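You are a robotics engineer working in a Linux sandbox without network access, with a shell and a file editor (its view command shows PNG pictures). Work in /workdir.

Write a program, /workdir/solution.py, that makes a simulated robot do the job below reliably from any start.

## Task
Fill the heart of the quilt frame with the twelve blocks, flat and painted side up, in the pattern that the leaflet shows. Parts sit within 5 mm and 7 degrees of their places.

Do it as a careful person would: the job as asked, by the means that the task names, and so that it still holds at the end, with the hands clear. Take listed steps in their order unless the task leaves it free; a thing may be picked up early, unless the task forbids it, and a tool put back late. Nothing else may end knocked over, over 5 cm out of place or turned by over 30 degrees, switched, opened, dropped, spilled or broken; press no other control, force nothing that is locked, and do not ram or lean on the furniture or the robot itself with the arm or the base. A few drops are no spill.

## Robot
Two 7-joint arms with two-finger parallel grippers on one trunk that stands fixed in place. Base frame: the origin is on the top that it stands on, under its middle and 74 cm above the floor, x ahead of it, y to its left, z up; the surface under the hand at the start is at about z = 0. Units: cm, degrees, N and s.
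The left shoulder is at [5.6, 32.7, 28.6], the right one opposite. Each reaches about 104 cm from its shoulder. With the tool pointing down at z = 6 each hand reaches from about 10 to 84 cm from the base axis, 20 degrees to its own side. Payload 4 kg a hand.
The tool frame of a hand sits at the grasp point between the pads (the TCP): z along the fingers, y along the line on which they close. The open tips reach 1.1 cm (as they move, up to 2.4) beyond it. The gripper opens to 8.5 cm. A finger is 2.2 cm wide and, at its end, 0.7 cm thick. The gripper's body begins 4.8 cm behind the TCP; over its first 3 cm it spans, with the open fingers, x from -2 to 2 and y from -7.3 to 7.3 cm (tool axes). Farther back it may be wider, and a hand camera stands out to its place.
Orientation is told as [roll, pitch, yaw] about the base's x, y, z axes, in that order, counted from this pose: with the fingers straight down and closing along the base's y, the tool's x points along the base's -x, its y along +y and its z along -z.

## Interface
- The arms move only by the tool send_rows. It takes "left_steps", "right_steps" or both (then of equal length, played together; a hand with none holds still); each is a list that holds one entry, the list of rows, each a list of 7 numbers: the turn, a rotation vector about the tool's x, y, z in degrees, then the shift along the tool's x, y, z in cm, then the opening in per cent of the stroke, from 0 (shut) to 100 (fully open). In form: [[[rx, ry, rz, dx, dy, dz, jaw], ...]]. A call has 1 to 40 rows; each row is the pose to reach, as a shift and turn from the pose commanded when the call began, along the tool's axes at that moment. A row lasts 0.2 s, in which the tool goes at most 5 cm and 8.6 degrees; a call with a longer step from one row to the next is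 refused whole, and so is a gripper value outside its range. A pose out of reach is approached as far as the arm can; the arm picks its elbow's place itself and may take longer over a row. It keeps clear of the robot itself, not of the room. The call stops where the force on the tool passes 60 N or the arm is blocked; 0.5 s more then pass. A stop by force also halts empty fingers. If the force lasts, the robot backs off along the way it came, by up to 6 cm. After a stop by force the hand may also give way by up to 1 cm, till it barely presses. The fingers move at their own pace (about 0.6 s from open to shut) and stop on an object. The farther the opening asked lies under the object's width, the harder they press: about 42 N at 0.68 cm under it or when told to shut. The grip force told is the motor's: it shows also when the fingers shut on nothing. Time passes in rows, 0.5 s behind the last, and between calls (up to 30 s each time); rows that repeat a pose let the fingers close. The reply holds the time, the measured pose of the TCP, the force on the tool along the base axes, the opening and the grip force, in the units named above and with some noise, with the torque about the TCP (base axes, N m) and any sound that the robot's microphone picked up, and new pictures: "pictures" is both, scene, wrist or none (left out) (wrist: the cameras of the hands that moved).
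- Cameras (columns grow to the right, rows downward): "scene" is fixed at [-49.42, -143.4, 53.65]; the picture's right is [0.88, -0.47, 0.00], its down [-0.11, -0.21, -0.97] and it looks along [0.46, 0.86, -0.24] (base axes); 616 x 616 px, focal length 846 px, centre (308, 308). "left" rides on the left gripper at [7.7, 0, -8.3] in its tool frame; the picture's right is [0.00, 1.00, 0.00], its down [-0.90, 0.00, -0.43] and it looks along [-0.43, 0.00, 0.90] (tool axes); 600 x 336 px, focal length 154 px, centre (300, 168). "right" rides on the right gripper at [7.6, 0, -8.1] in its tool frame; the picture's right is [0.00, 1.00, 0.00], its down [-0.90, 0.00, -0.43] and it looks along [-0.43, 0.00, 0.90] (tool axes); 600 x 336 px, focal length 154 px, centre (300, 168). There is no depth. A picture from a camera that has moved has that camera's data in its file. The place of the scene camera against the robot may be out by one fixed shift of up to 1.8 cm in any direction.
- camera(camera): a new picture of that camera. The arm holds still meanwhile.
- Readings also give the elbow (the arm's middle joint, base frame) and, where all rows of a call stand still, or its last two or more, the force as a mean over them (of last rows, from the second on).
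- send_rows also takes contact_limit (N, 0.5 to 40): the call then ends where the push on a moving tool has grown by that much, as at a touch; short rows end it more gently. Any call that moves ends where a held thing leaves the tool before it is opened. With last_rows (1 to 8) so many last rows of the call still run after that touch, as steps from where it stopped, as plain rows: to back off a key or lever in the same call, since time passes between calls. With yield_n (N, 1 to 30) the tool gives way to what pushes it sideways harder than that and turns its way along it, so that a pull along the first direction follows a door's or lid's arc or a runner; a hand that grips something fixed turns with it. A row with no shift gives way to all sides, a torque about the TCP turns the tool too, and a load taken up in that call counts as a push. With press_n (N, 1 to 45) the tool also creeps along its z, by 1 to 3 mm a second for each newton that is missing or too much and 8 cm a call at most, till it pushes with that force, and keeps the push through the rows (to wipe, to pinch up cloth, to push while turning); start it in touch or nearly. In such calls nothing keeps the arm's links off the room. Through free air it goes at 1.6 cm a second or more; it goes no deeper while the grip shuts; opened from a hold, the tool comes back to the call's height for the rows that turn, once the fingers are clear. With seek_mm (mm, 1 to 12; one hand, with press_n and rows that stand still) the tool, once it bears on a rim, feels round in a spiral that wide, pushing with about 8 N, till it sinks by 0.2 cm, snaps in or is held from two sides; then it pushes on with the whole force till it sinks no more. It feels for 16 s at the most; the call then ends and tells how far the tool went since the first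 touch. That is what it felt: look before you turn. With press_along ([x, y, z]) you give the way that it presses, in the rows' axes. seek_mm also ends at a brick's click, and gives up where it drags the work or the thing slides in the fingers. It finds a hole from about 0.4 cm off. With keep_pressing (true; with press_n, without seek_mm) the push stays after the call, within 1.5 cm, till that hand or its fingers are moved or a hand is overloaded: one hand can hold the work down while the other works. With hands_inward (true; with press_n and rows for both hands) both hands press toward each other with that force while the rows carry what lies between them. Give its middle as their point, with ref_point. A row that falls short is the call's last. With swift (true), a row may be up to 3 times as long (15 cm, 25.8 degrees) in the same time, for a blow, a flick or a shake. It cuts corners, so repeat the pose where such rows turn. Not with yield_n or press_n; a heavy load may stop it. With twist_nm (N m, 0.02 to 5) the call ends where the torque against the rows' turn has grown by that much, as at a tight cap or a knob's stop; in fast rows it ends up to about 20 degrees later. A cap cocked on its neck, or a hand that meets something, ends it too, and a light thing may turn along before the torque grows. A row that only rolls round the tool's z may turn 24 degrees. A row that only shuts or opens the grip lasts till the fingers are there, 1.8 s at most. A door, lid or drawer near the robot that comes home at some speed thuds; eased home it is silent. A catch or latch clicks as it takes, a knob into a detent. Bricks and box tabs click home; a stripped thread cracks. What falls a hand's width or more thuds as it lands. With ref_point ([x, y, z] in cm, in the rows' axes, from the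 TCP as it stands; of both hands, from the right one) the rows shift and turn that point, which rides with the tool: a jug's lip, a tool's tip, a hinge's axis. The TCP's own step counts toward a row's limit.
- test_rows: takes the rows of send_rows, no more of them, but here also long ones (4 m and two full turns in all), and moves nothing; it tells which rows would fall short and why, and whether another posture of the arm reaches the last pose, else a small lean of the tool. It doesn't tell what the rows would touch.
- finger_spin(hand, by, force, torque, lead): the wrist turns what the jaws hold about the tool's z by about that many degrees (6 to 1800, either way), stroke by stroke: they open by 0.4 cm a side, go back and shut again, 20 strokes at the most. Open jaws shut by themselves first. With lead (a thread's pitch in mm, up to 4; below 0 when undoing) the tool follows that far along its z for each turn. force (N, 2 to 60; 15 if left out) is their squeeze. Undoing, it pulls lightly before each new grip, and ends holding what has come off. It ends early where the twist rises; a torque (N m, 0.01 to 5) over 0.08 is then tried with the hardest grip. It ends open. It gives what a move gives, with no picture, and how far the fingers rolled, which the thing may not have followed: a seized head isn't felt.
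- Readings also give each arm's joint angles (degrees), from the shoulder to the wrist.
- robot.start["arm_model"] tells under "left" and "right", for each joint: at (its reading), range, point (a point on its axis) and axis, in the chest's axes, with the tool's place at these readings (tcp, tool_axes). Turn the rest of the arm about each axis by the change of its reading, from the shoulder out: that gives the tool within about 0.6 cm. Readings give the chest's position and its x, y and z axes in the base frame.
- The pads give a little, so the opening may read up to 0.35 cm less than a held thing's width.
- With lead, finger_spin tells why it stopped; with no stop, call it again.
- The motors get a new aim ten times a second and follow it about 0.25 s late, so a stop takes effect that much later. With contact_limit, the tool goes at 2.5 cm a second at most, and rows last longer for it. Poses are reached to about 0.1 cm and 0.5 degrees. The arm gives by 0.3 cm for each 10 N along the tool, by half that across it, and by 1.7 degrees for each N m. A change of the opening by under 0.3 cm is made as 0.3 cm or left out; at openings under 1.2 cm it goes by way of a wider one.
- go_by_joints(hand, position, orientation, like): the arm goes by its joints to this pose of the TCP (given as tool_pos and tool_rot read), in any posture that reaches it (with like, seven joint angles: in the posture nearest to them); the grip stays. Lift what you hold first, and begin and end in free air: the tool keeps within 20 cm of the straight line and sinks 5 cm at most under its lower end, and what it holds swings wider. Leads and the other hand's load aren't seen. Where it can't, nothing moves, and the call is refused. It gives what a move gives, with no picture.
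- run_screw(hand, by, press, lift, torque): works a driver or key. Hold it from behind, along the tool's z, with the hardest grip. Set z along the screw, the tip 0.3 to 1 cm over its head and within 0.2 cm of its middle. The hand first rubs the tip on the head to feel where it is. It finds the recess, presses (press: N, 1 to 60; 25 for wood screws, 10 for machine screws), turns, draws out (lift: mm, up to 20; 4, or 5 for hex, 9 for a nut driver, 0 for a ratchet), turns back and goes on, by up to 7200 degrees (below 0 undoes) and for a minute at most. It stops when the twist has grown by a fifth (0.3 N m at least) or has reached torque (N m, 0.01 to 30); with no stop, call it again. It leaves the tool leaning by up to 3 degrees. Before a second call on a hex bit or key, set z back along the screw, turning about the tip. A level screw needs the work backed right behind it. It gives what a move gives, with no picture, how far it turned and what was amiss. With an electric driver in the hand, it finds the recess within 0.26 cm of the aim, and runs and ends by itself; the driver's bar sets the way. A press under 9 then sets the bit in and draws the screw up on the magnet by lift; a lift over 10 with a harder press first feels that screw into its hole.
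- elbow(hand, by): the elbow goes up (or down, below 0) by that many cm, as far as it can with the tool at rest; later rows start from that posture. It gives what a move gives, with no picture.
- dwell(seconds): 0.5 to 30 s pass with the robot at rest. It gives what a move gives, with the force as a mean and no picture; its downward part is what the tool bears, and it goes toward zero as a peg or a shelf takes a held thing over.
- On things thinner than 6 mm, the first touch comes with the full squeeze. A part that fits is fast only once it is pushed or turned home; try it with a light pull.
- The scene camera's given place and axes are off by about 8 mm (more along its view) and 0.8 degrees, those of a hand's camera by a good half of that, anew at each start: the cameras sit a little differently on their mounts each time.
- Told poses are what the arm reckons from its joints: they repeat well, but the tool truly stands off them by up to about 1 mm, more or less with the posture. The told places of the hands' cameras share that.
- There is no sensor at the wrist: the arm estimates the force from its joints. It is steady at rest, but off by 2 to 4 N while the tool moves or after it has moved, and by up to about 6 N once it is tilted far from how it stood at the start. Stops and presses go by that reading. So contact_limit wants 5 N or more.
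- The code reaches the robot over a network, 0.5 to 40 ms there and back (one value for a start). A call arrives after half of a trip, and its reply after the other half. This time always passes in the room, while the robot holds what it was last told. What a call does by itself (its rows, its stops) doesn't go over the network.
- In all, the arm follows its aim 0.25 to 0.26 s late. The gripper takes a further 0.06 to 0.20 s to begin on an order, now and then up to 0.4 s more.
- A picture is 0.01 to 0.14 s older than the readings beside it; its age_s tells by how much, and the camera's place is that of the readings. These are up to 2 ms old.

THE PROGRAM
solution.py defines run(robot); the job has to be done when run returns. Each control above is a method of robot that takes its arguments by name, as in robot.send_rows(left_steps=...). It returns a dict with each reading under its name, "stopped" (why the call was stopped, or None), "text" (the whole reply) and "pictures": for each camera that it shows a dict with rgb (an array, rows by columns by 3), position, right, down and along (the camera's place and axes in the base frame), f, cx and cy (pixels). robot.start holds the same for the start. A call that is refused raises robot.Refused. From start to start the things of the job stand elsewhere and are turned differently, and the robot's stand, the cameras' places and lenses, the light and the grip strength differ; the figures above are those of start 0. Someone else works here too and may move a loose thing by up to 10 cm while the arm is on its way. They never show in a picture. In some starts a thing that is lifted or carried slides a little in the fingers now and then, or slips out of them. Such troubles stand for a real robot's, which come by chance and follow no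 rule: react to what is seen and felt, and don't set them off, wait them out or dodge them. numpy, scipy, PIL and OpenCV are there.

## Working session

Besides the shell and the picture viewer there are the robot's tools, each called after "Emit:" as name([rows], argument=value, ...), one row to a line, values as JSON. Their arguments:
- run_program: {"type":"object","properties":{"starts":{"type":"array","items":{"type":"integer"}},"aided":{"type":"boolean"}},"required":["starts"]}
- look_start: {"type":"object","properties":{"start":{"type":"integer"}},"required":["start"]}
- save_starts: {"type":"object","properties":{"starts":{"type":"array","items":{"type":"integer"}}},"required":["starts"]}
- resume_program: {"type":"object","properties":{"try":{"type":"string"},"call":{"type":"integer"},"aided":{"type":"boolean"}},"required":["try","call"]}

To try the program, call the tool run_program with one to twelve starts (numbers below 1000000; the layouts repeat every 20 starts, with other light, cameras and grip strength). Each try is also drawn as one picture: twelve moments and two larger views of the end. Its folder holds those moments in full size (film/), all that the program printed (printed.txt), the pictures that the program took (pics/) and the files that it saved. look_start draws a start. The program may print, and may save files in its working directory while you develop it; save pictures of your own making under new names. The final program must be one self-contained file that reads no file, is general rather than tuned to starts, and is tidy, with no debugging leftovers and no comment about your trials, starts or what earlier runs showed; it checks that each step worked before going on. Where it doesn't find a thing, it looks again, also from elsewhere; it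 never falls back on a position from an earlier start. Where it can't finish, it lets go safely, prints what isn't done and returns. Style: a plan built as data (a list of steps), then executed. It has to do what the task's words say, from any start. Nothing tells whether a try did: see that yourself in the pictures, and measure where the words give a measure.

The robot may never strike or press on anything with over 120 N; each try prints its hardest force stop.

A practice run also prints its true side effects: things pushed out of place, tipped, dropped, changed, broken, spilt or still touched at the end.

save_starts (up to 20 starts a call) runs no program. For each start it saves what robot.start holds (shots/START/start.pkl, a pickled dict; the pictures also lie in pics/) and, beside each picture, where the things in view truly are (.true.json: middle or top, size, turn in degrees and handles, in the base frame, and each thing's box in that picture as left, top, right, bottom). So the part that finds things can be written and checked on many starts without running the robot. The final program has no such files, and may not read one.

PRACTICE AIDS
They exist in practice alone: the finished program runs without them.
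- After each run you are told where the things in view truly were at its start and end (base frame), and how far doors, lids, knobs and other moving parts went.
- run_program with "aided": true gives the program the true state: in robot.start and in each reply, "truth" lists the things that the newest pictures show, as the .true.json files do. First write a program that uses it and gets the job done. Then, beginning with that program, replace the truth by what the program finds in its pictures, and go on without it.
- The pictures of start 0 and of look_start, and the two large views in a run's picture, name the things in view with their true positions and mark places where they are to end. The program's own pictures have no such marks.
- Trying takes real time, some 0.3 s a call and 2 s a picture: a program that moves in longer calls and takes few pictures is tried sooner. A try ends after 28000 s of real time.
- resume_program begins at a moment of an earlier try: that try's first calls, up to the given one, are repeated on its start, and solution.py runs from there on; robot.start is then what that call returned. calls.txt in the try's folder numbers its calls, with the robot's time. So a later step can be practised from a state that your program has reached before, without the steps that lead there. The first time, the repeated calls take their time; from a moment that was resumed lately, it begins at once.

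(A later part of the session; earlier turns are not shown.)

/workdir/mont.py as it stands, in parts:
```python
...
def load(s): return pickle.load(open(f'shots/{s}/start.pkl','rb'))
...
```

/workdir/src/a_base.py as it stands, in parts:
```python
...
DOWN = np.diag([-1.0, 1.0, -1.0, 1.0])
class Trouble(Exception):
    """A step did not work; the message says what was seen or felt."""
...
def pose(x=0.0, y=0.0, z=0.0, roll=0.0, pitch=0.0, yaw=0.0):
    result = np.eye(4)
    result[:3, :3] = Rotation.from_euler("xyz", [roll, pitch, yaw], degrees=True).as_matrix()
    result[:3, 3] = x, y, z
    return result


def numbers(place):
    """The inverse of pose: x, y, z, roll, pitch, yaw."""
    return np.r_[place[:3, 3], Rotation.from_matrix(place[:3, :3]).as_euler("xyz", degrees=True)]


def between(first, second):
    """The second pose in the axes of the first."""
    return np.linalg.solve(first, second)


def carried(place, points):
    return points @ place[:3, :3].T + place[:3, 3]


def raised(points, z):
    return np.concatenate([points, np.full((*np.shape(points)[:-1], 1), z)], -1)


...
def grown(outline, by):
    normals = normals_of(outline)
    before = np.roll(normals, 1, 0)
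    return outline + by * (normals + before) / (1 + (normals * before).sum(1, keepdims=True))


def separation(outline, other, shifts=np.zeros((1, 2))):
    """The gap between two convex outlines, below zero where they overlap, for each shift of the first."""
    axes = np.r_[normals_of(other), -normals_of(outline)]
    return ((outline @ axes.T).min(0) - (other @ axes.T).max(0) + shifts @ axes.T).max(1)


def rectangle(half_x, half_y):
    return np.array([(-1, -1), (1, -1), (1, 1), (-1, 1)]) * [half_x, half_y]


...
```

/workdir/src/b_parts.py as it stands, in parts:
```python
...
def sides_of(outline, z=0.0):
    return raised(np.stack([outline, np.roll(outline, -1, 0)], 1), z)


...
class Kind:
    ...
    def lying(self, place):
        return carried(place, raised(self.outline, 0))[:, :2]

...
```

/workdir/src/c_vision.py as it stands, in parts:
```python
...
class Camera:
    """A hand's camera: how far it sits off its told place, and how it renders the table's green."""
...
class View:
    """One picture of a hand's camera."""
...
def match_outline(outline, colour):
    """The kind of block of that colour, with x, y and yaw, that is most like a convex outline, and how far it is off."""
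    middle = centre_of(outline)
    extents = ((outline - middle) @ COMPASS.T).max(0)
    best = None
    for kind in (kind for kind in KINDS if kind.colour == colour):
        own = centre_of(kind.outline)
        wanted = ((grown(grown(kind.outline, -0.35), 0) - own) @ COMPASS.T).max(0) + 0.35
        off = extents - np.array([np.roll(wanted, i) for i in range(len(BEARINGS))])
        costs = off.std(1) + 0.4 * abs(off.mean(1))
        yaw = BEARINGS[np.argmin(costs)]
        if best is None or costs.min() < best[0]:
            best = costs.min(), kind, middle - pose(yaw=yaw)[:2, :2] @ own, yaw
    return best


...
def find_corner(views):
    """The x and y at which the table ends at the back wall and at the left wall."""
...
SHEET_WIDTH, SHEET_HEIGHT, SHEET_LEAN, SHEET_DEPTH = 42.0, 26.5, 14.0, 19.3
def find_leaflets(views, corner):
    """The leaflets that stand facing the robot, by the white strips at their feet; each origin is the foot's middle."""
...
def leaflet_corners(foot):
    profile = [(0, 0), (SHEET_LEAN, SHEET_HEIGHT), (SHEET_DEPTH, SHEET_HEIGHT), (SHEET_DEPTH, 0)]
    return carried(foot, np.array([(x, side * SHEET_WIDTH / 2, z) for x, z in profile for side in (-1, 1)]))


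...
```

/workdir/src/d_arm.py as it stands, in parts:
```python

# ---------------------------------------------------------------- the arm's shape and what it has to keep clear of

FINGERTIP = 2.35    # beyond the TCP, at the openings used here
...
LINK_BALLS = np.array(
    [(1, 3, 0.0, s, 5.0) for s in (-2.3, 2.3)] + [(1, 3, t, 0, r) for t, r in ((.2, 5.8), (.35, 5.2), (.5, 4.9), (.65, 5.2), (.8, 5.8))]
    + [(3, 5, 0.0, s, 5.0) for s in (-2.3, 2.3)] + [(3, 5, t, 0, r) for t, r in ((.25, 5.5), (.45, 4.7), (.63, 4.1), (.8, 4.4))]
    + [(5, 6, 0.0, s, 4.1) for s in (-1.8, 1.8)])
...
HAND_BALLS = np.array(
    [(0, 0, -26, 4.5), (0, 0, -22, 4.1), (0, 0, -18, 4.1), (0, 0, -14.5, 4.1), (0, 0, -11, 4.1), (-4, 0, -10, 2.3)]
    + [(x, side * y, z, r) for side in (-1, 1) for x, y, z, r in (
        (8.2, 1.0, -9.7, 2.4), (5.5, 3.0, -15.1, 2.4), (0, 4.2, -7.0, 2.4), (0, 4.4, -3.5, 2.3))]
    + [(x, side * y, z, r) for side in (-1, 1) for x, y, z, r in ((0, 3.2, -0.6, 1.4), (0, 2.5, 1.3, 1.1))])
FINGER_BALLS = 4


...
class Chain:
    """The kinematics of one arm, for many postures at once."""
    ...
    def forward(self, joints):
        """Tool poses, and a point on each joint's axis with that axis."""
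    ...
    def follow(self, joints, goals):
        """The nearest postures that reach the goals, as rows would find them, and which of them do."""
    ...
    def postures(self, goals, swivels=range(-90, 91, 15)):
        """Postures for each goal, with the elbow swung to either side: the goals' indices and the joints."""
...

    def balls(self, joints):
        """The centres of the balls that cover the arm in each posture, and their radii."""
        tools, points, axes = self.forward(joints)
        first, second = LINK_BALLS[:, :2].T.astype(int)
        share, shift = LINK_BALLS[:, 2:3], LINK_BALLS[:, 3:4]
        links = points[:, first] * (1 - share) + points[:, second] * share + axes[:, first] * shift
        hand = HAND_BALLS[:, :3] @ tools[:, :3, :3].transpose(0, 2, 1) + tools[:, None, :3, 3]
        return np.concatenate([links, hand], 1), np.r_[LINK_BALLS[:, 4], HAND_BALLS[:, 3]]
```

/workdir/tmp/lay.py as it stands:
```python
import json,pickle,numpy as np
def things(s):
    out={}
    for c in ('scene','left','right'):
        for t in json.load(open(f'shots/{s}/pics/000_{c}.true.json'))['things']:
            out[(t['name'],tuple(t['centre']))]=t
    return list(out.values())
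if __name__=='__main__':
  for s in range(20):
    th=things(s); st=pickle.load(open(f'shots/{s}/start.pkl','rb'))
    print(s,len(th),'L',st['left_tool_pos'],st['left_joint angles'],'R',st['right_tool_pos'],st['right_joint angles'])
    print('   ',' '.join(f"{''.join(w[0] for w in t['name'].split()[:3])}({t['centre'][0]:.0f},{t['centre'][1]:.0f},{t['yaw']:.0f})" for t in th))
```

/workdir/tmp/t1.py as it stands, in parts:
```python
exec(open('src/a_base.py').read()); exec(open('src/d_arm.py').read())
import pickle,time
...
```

```bash
cd /workdir && python3 - <<'E'
s=open('src/c_vision.py').read()
s=s.replace("((grown(grown(kind.outline, -0.35), 0) - own)","((grown(kind.outline, -0.2) - own)").replace(".max(0) + 0.35\n",".max(0) + 0.2\n")
open('src/c_vision.py','w').write(s)
s=open('src/d_arm.py').read()
s=s.replace("# ---------------------------------------------------------------- the arm's shape and what it has to keep clear of","# ---------------------------------------------------------------- the arms")
s=s[:s.index("    def balls(self, joints):")]+'''    def balls(self, joints):
        """The centres of the balls that cover the arm in each posture, and the tool's poses."""
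        tools, points, axes = self.forward(joints)
        first, second = LINK_BALLS[:, :2].T.astype(int)
        share, shift = LINK_BALLS[:, 2:3], LINK_BALLS[:, 3:4]
        links = points[:, first] * (1 - share) + points[:, second] * share + axes[:, first] * shift
        hand = HAND_BALLS[:, :3] @ tools[:, :3, :3].transpose(0, 2, 1) + tools[:, None, :3, 3]
        return np.concatenate([links, hand], 1), tools
'''
s=s.replace("FINGER_BALLS = 4\n","""RADII = np.r_[LINK_BALLS[:, 4], HAND_BALLS[:, 3]]
UPPER_ARM, BEYOND_FOREARM, BUT_FINGERS = slice(7), slice(13, None), slice(-8)
""")
open('src/d_arm.py','w').write(s)
E
cat > src/e_motion.py <<'E'


def box_distance(points, middle, half):
    beyond = abs(points - middle) - half
    return np.linalg.norm(np.maximum(beyond, 0), axis=-1) + np.minimum(beyond.max(-1), 0)


def ball_distance(centres, balls):
    """From each centre to the nearest surface of the balls (x, y, z, radius)."""
    return (cdist(centres.reshape(-1, 3), balls[:, :3]) - balls[:, 3]).min(1).reshape(centres.shape[:-1])


class Room:
    """The things that the arms have to keep clear of, as the pictures show them."""
    # The rail on the left wall and its two pegs, as boxes (middle, half sizes) from the table's corner.
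    RAIL = [((-50, -1, 46), (31, 1, 4.3)), ((-28.6, -5, 46.3), (1.4, 5.5, 1.3)), ((-70.8, -5, 46.3), (1.8, 6, 1.5))]
    MAST_FOOT = ((-1, 0, 5), (9.5, 4.6, 5.5))
    MAST = np.array([(-0.33 * up, 0, 10 + up, 3.0) for up in range(0, 80, 4)])
    CLUTTER = 2.6       # no loose thing on the table is higher

    def __init__(self):
        self.corner, self.leaflets, self.frame = None, [], None
        self.doubt = 1.0

    def bodies(self):
        """The convex things that can hide a block."""
        frame = [] if self.frame is None else [carried(self.frame, FRAME.corners)]
        return frame + [leaflet_corners(foot) for foot in self.leaflets]

    def distance(self, points):
        """To the walls, the rail, the leaflets and the robot's mast."""
        distances = [(self.corner - points[..., :2]).min(-1)]
        distances += [box_distance(points - np.r_[self.corner, 0], *box) for box in self.RAIL]
        for foot in self.leaflets:
            x, y, z = np.moveaxis(carried(np.linalg.inv(foot), points), -1, 0)
            face = (z * SHEET_LEAN - x * SHEET_HEIGHT) / np.hypot(SHEET_LEAN, SHEET_HEIGHT)
            beyond = np.stack([np.max([face, z - SHEET_HEIGHT, x - SHEET_DEPTH], 0), abs(y) - SHEET_WIDTH / 2], -1)
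            distances.append(np.linalg.norm(np.maximum(beyond, 0), axis=-1) + np.minimum(beyond.max(-1), 0))
        return np.min([np.min(distances, 0) - self.doubt, box_distance(points, *self.MAST_FOOT),
                       ball_distance(points, self.MAST)], 0)

    def height(self, points):
        """Over the things that lie on the table."""
        height = points[..., 2] - self.CLUTTER
        if self.frame is None:
            return height
        return np.minimum(height, box_distance(carried(np.linalg.inv(self.frame), points), 0, [*BORDER[2], RIM]))


MARGIN = 2.0        # to everything, on the way
CRUISE = 5.1        # the hand and its load stay above this level on the way
EFFORT = np.array([1, 1, 0.7, 0.8, 0.4, 0.5, 0.25])


def effort(first, second):
    return np.linalg.norm((first - second) * EFFORT, axis=-1)


def lifted(place, by):
    return pose(z=by) @ place


class Arm:
    """One arm with its hand and camera: where it may go, and the calls that take it there."""

    def __init__(self, robot, side, room):
        self.robot, self.side, self.room = robot, side, room
        self.chain = Chain(robot.start["arm_model"][side], np.array(robot.start["chest position"]))
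        self.camera = Camera()
        self.other = None
        self.load = None        # the kind of block in the fingers and its pose in the tool's axes
        self.jaw = 100.0
        self.note(robot.start)
        spots = itertools.product(range(12, 50, 10), range(-72, 80, 12), (13, 25))
        self.stops = self.chain.postures([pose(*spot) @ DOWN for spot in spots], range(-75, 76, 25))[1]

    def note(self, reply):
        self.joints = np.array(reply[f"{self.side}_joint angles"], float)
        self.tool = pose(*reply[f"{self.side}_tool_pos"], *reply[f"{self.side}_tool_rot"]) @ DOWN
        self.opening = reply[f"{self.side}_gripper_width"]
        return reply

    def view(self, reply):
        return View(self.note(reply)["pictures"][self.side], self.camera, self.tool, self.opening)

    def look(self):
        return self.view(self.robot.camera(camera=self.side))

    def body(self):
        return np.c_[self.chain.balls(self.joints)[0][0], RADII]

    def clearance(self, joints, other_stays=True):
        """For each posture: the least gap to anything, and the lowest level of the fingers and their load."""
        centres, tools = self.chain.balls(joints)
        others = np.r_[self.other.chain.column, self.other.body()[:None if other_stays else 2]]
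        gaps = np.minimum(self.room.distance(centres), ball_distance(centres, others) - 1.5) - RADII
        gaps[:, BUT_FINGERS] = np.minimum(gaps, self.room.height(centres) - RADII)[:, BUT_FINGERS]
        hand = centres[:, BEYOND_FOREARM]
        to_upper_arm = (np.linalg.norm(hand[:, :, None] - centres[:, None, UPPER_ARM], axis=-1) - RADII[UPPER_ARM]).min(2)
        own = np.minimum(ball_distance(hand, self.chain.column), to_upper_arm) - RADII[BEYOND_FOREARM]
        ends = raised(rectangle(1.1, 3.2), FINGERTIP)
        if self.load:
            ends = np.r_[ends, carried(self.load[1], self.load[0].corners)]
        ends = ends @ tools[:, :3, :3].transpose(0, 2, 1) + tools[:, None, :3, 3]
        return np.c_[gaps, own, self.room.distance(ends)].min(1), ends[..., 2].min(1)

    def options(self, goals, downs=None):
        """The postures at the goals from which rows get on to the downs: each one's goal, joints and cost."""
        which, joints = self.chain.postures(goals)
        gap, slack = self.clearance(joints, False)[0], self.chain.slack(joints)
        if downs is not None:
            low, reached = self.chain.follow(joints, np.reshape(downs, (-1, 4, 4))[which])
            gap = np.where(reached, np.minimum(gap, self.clearance(low, False)[0]), -1)
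            slack = np.minimum(slack, self.chain.slack(low))
        sideways = np.minimum(abs(joints[:, 2]), 180 - abs(joints[:, 2])) * abs(np.sin(np.radians(joints[:, 1])))
        cost = 14 * np.maximum(3.5 - gap, 0) ** 2 + 0.4 * np.maximum(18 - slack, 0) ** 2 + 0.3 * sideways
        good = (gap > 0.6) & (slack > 5)
        return which[good], joints[good], cost[good]

    def route(self, goal):
        """Postures between which the joints can go straight to the goal, or None."""
        start = self.joints
        end_gaps, end_levels = self.clearance(np.array([start, goal]))

        def passable(firsts, lasts):
            firsts, lasts = np.broadcast_arrays(np.atleast_2d(firsts), lasts)
            counts = (effort(firsts, lasts) / 2).astype(int) + 2
            joints = np.concatenate([np.linspace(a, b, n) for a, b, n in zip(firsts, lasts, counts)])
            gap, level = self.clearance(joints)
            wanted = np.minimum(MARGIN, (end_gaps + 0.03 * effort(joints[:, None], np.array([start, goal]))).min(1))
            fine = (gap > wanted - 0.2) & (level > min(CRUISE, end_levels.min() - 0.1))
            return np.logical_and.reduceat(fine, np.cumsum(counts) - counts)

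        def first_passable(ways):
            ways = ways[np.argsort(effort(ways[:, 1:], ways[:, :-1]).sum(1))]
            for some in np.split(ways[:600], range(20, min(len(ways), 600), 20)):
                for leg in range(ways.shape[1] - 1):
                    some = some[passable(some[:, leg], some[:, leg + 1])] if len(some) else some
                if len(some):
                    return list(some[0, 1:])
            return None

        def free_stops(near, spin):
            tool = self.chain.forward(near)[0][0]
            shifts = itertools.product((-6, 0), (-6, 0, 6), (0, 3, 9))
            beside, reached = self.chain.follow(np.tile(near, (18, 1)), np.array([pose(*shift) @ tool for shift in shifts]))
            stops = np.r_[beside[reached], np.c_[self.stops[:, :6], np.full(len(self.stops), spin)]]
            return stops[(self.clearance(stops)[0] > MARGIN) & (self.chain.slack(stops) > 3)]

        if passable(start, goal)[0]:
            return [goal]
        outs, ins = free_stops(start, start[6]), free_stops(goal, goal[6])
        singles = np.r_[outs, ins, free_stops((start + goal) / 2, (start[6] + goal[6]) / 2)]
        single = first_passable(np.array([(start, stop, goal) for stop in singles]).reshape(-1, 3, 7))
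        outs, ins = (stops[np.argsort(effort(stops, end))[:150]] for stops, end in ((outs, start), (ins, goal)))
        if single and effort(np.array([start, goal]), single[0]).sum() < 1.3 * effort(start, goal) + 20:
            return single
        if len(outs) and len(ins):
            pairs = itertools.product(outs[passable(start, outs)], ins[passable(goal, ins)])
            double = first_passable(np.array([(start, *pair, goal) for pair in pairs]).reshape(-1, 4, 7))
            ways = [way for way in (single, double) if way]
            return min(ways, key=lambda way: effort(np.array([start, *way[:-1]]), way).sum(), default=None)
        return single

    def make_way(self, postures):
        """Move aside if the other arm needs the room to go through these postures."""
        passing = np.concatenate([np.linspace(a, b, 8) for a, b in zip(postures, postures[1:])])
        needed = np.concatenate([np.c_[centres, RADII] for centres in self.other.chain.balls(passing)[0]])
        if (ball_distance(self.body()[2:, :3], needed) - RADII[2:]).min() > 8:
            return
        stops = np.c_[self.stops[:, :6], np.full(len(self.stops), self.joints[6])]
        gap = self.clearance(stops)[0]
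        stops, gap = stops[gap > MARGIN], gap[gap > MARGIN]
        apart = (ball_distance(self.chain.balls(stops)[0][:, 2:], needed) - RADII[2:]).min(1)
        costs = effort(stops, self.joints) + 3 * np.maximum(15 - apart, 0) ** 2 + 10 * np.maximum(4 - gap, 0)
        for stop in stops[np.argsort(costs)[:6]]:
            way = self.route(stop)
            if way:
                return self.pass_through(way)

    def travel(self, goal, afterwards=()):
        """Go to a posture through free air; the other arm makes way for that and for the postures afterwards."""
        self.other.make_way([self.joints, goal, *afterwards])
        way = self.route(goal)
        if not way:
            raise Trouble(f"the {self.side} arm finds no free way")
        self.pass_through(way)

    def pass_through(self, way):
        for joints in way:
            if effort(joints, self.joints) > 0.5:
                goal = numbers(self.chain.forward(joints)[0][0] @ DOWN).tolist()
                try:
                    reply = self.robot.go_by_joints(hand=self.side, position=goal[:3], orientation=goal[3:], like=joints.tolist())
                except self.robot.Refused as refusal:
                    raise Trouble(f"the {self.side} arm refuses the way: {refusal}") from None
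                if self.note(reply)["stopped"]:
                    raise Trouble(reply["stopped"])

    def steer(self, *goals, step=2.0, rest=0, **limits):
        """Take the tool along straight lines through the goals; tell why it stopped early, or None."""
        rows, last = [], np.zeros(6)
        for goal in goals or [self.tool]:
            move = between(self.tool, goal)
            row = np.r_[Rotation.from_matrix(move[:3, :3]).as_rotvec(degrees=True), move[:3, 3]]
            count = int(max(np.linalg.norm((row - last)[:3]) / 5, np.linalg.norm((row - last)[3:]) / step)) + 1
            rows += list(np.linspace(last, row, count + 1)[1:])
            last = row
        rows = [[*row.tolist(), self.jaw] for row in rows + [last] * rest]
        return self.note(self.robot.send_rows(**{f"{self.side}_steps": [rows]}, **limits))["stopped"]

    def set_opening(self, opening):
        """Open or shut the fingers where the hand stands."""
        self.jaw = float(np.clip(opening / 0.0852, 0, 100))
        rows = [[0.0] * 6 + [self.jaw]] * 4
        return self.note(self.robot.send_rows(**{f"{self.side}_steps": [rows]}))["stopped"]
E
cat > src/f_grips.py <<'E'


# ---------------------------------------------------------------- how to take a block and where to let it go

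BITE = 0.55         # the fingers take only the top of a block, so that they stay above its neighbours in the frame
HOVER = 7.0         # the fingertips' level before they go down
SPARE = 1.4         # the fingers open this much wider than a block
TILTS = {0: 0, 10: 20, -10: 28, 20: 50, -20: 85, 30: 120, -30: 220, 42: 260}     # the hand's lean and its cost


@dataclass(eq=False)
class Grip:
    place: np.ndarray       # of the tool, in the block's axes
    tilt: float
    cost: float

    def low(self, block):
        return block @ self.place

    def high(self, block):
        return lifted(block @ self.place, max(HOVER + BITE - block[2, 3], 3))


def grips_of(kind):
    """The ways to take a block across its width, with the hand leaning along its length."""
    grips = []
    shifts = (0, -2, 2) if np.sort(abs(kind.outline[:, 0]))[0] > 3.2 else (0,)
    for yaw, shift, (tilt, cost) in itertools.product(range(0, 360, 90 if len(kind.turns) == 4 else 180), shifts, TILTS.items()):
        side = 1 if tilt >= 0 else -1
        lowest_corner = pose(yaw=yaw) @ pose(shift + side * 1.1 * np.exp(-abs(tilt) / 20), 0, -BITE, pitch=tilt)
        grips.append(Grip(lowest_corner @ pose(-side * 1.1, 0, FINGERTIP) @ DOWN, tilt, cost + 15 * abs(shift)))
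    return grips


def fingers_fit(kind, tool, neighbours):
    """Whether the open fingers come down clear of the neighbours' outlines."""
    prints = [rectangle(1.4, 0.7) + [0, side * (kind.width + SPARE + 0.8) / 2] for side in (-1, 1)]
    prints = [carried(tool, raised(outline[::-1], FINGERTIP))[:, :2] for outline in prints]
    return all(separation(outline, other)[0] > 0 for outline in prints for other in neighbours)


@dataclass(eq=False)
class Move:
    """One arm takes a block with one grip, from a posture over it to a posture over the target."""
    arm: Arm
    grip: Grip
    source: np.ndarray
    target: np.ndarray
    over_source: np.ndarray
    over_target: np.ndarray
    cost: float


def moves_of(arms, kind, source, targets, neighbours, tilts=(-90, 90)):
    """The ways to bring a block to one of the targets with one grip, the easiest first."""
    grips = [grip for grip in grips_of(kind) if tilts[0] <= grip.tilt <= tilts[1] and fingers_fit(kind, grip.low(source), neighbours)]
    moves = []
    for arm in arms:
        taken, over_source, source_cost = arm.options([g.high(source) for g in grips], [g.low(source) for g in grips])
        source_cost = source_cost + 0.25 * effort(over_source, arm.joints)
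        pairs = list(itertools.product(np.unique(taken), targets))
        left, over_target, target_cost = arm.options([grips[i].high(t) for i, t in pairs], [grips[i].low(t) for i, t in pairs])
        for pair in np.unique(left):
            i, target = pairs[pair]
            firsts, lasts = over_source[taken == i], over_target[left == pair]
            costs = source_cost[taken == i, None] + target_cost[left == pair] + 0.5 * effort(firsts[:, None], lasts)
            a, b = np.unravel_index(np.argmin(costs), costs.shape)
            moves.append(Move(arm, grips[i], source, target, firsts[a], lasts[b], costs[a, b] + grips[i].cost))
    return sorted(moves, key=lambda move: move.cost)


def fitting_places(slot, laid, empty):
    """In the frame: where a block enters its slot most freely, where it leaves the most room, and the first's gap."""
    shifts = np.stack(np.meshgrid(*[np.linspace(-0.4, 0.4, 41)] * 2), -1).reshape(-1, 2)
    off, planned = np.linalg.norm(shifts, axis=1), slot.kind.lying(slot.place)
    there = [o for o in [*sides_of(HEART)[..., :2], *laid] if separation(planned, o)[0] < 0.8]
    coming = [o for o in empty if separation(planned, o)[0] < 0.2]
    places, gaps, entering, resting = [], [], [], []
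    for yaw in np.arange(-2, 2.1, 0.5):
        turned = slot.place @ pose(yaw=yaw)
        outline = slot.kind.lying(turned)
        gap = np.min([separation(outline, other, shifts) for other in there] + [np.ones(len(shifts))], 0)
        crowding = sum(np.exp(-separation(outline, other, shifts) / 0.2) for other in coming)
        places.append(turned)
        gaps.append(gap)
        entering.append(np.minimum(gap, 0.3) - 0.15 * off - 0.01 * abs(yaw))
        resting.append(30 * np.minimum(gap - 0.05, 0) - crowding - 30 * np.maximum(off - 0.22, 0) - 0.2 * abs(yaw) - off)
    best = [np.unravel_index(np.argmax(score), np.shape(score)) for score in (entering, resting if coming else entering)]
    entry, rest = (pose(*shifts[j]) @ places[i] for i, j in best)
    return entry, rest, np.array(gaps)[best[0]]
E
cat > tmp/t3.py <<'E'
for f in 'a_base b_parts c_vision d_arm e_motion f_grips'.split(): exec(open(f'src/{f}.py').read())
import pickle,sys,time; sys.path.insert(0,'tmp')
from lay import things
np.set_printoptions(precision=2,suppress=True,linewidth=170)
class R: pass
laid=[]
for i,sl in enumerate(SLOTS):
    e,r,g=fitting_places(sl,laid,[o.kind.lying(o.place) for o in SLOTS[i+1:]]); laid.append(sl.kind.lying(r))
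    print(sl.name,'entry',(numbers(e)-numbers(sl.place))[[0,1,5]],'rest',(numbers(r)-numbers(sl.place))[[0,1,5]],'gap %.2f'%g)
for s in range(20):
    rb=R(); rb.start=st=pickle.load(open(f'shots/{s}/start.pkl','rb')); t0=time.time()
    room=Room(); A=[Arm(rb,k,room) for k in('left','right')]; A[0].other,A[1].other=A[1],A[0]
    V=[a.view(st) for a in A]; room.corner=np.round(find_corner(V)/5)*5; room.leaflets=find_leaflets(V,room.corner); room.doubt=0
    th=things(s); fr=[t for t in th if t['name']=='quilt frame'][0]; room.frame=pose(*fr['centre'][:2],yaw=fr['yaw'])
    for t in th:
        if t['name']=='leaflet': room.leaflets=[l for l in room.leaflets if abs(l[1,3]-t['centre'][1])>20]+[pose(*t['centre'][:2],yaw=t['yaw']+90)@pose(-9.65)]
    out=[]
    for t in th:
        if 'block' not in t['name']: continue
        sl=[x for x in SLOTS if t['name'].startswith(x.kind.name)]; sl=sl[0]; k=sl.kind
        P=pose(*t['centre'][:2],THICK,yaw=t['yaw'])@pose(-(k.outline[:,0].max()+k.outline[:,0].min())/2)
        M=moves_of(A,k,P,[room.frame@sl.place@u for u in k.turns],[grown(carried(room.frame,raised(BORDER,0))[:,:2],.3)],(-20,30))
        if M: out.append(f"{M[0].arm.side[0]}{M[0].grip.tilt}/{M[0].cost:.0f}")
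        else:
            M=moves_of(A,k,P,[P],[]); out.append(f"[{k.name[:8]} {t['centre'][:2]} "+(f"{M[0].arm.side[0]}{M[0].grip.tilt}]" if M else 'NONE]'))
    print(s,'start gaps',[a.clearance(a.joints)[0].round(1).item() for a in A],' '.join(out),'%.0fs'%(time.time()-t0))
E
python3 tmp/t3.py; python3 -c "
import pickle; print([k for k in pickle.load(open('/workdir/runs/006_start14/log.pkl','rb'))[2]])"
```

```text
right pink long wedge entry [-0.1   0.24  0.  ] rest [ 0.04 -0.06  0.  ] gap 0.30
left pink long wedge entry [-0.04  0.36 -1.  ] rest [ 0.06 -0.16  0.  ] gap 0.23
middle red square entry [0.   0.16 0.  ] rest [ 0.  -0.2  0. ] gap 0.30
right white square entry [-0.04  0.12  0.  ] rest [ 0.  -0.2  0. ] gap 0.30
left white square entry [0.04 0.12 0.  ] rest [ 0.02 -0.2   0.  ] gap 0.30
middle red square entry [ 0.04 -0.06  0.  ] rest [ 0.   -0.22  0.  ] gap 0.19
right teal wide slant entry [0.  0.  0.5] rest [-0.14 -0.12  0.  ] gap 0.18
left teal wide slant entry [ 0.   -0.02  0.  ] rest [ 0.08 -0.2   0.  ] gap 0.16
right red short wedge entry [-0.08 -0.06  0.  ] rest [ 0.06 -0.14  0.  ] gap 0.20
left red short wedge entry [ 0.1  -0.06  0.  ] rest [-0.06 -0.14  0.  ] gap 0.20
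right pink slim slant entry [ 0.04 -0.06  0.  ] rest [ 0.04 -0.06  0.  ] gap 0.18
left pink slim slant entry [-0.04 -0.06  0.  ] rest [-0.04 -0.06  0.  ] gap 0.18
0 start gaps [1.8, 10.8] r0/58 r0/72 l10/93 l0/75 r0/70 r10/97 r0/59 [pink sli [33.0, 45.0] NONE] r-20/154 l-20/165 r0/121 r0/70 2s
1 start gaps [7.7, 17.1] r0/82 r0/75 l10/91 r30/271 r0/81 r0/61 l0/69 l0/97 r-20/230 l0/81 l0/89 r0/55 3s
2 start gaps [2.0, 16.8] r0/58 r0/66 l-20/171 [teal wid [16.0, -36.9] r42] r10/106 r0/53 r-10/85 [pink sli [56.5, 34.5] NONE] l30/285 r0/66 r0/84 r-10/88 3s
3 start gaps [5.9, 5.9] r0/63 r0/73 l10/106 l0/69 r0/63 r0/70 l0/87 l0/74 r0/80 r0/66 l30/318 l0/81 3s
4 start gaps [8.9, 17.1] l0/104 l0/68 l0/74 l0/72 l0/86 l-20/172 r10/68 r0/76 r-20/146 r0/52 l0/83 r0/59 3s
5 start gaps [11.9, 20.1] r0/50 [pink lon [32.5, 48.6] l-10] l10/110 r0/57 r0/69 l0/165 r0/73 l0/84 l20/166 r0/55 l10/129 r10/104 3s
6 start gaps [1.7, 18.6] r0/67 l0/74 l10/96 r0/67 l10/116 r0/63 r0/68 r-20/159 r0/73 l0/75 l0/105 r0/52 3s
7 start gaps [9.1, 21.0] l10/127 l10/89 l20/208 l20/213 l30/299 l30/260 l30/264 l30/311 l10/83 l-10/139 l20/112 l10/101 2s
8 start gaps [0.7, 21.0] r0/77 l0/71 l20/120 r0/55 r10/74 l-10/90 l0/81 [pink sli [17.6, 32.9] l42] l0/77 r0/52 l0/59 3s
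9 start gaps [6.6, 21.0] l0/78 r0/67 r20/128 l0/69 r0/52 r-10/107 l0/91 l10/98 r0/63 r0/48 l0/76 r0/57 3s
10 start gaps [6.6, 11.9] r0/92 [pink lon [1.9, 49.9] NONE] l-10/167 l10/105 l0/84 [red shor [1.6, 22.7] NONE] l0/75 l20/138 r0/60 l-20/186 r10/86 r-10/141 2s
11 start gaps [6.2, 16.5] r0/63 r0/68 l-10/132 l0/69 r0/53 r20/147 l0/81 l0/76 r-10/84 r-10/105 r30/226 l0/76 3s
12 start gaps [3.2, 3.2] r0/60 r0/101 r10/104 l0/73 l0/87 [red shor [56.3, 47.1] NONE] r0/65 l0/86 r0/59 l-20/170 r0/58 r0/60 3s
13 start gaps [3.4, 20.4] r10/183 r0/74 l30/338 l0/71 r0/69 r0/72 l0/104 l0/133 r0/53 r-10/98 l0/73 r0/48 3s
14 start gaps [4.0, 21.0] r0/75 l0/88 l0/68 r-10/130 l0/74 l0/81 l0/69 l-20/152 l10/81 r10/73 l0/66 r10/70 3s
15 start gaps [0.1, 20.4] l0/78 l0/63 l10/85 r0/50 r0/65 r-20/218 l0/63 l10/80 l-10/202 r0/49 l0/56 l0/68 3s
16 start gaps [0.6, 0.6] r0/62 l0/85 l0/96 l-10/183 r0/62 r20/127 l0/76 r0/66 r0/51 l-10/135 r0/80 r0/57 2s
17 start gaps [0.4, 13.4] r0/65 l0/185 l0/55 r0/67 l0/75 l-10/110 r0/58 l0/86 r0/60 r-20/233 l10/93 2s
18 start gaps [1.4, 1.8] r0/57 r0/71 l10/138 l0/65 r0/62 l-10/184 r0/62 r0/59 r0/59 l10/114 l0/67 l0/68 3s
19 start gaps [0.9, 4.1] r0/60 l20/220 l0/70 r20/182 l-20/237 [red shor [3.0, 24.2] NONE] l0/85 r0/69 l0/70 l0/78 l10/92 l0/69 3s
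['stopped', 'text', 'taken', 'pictures']
```

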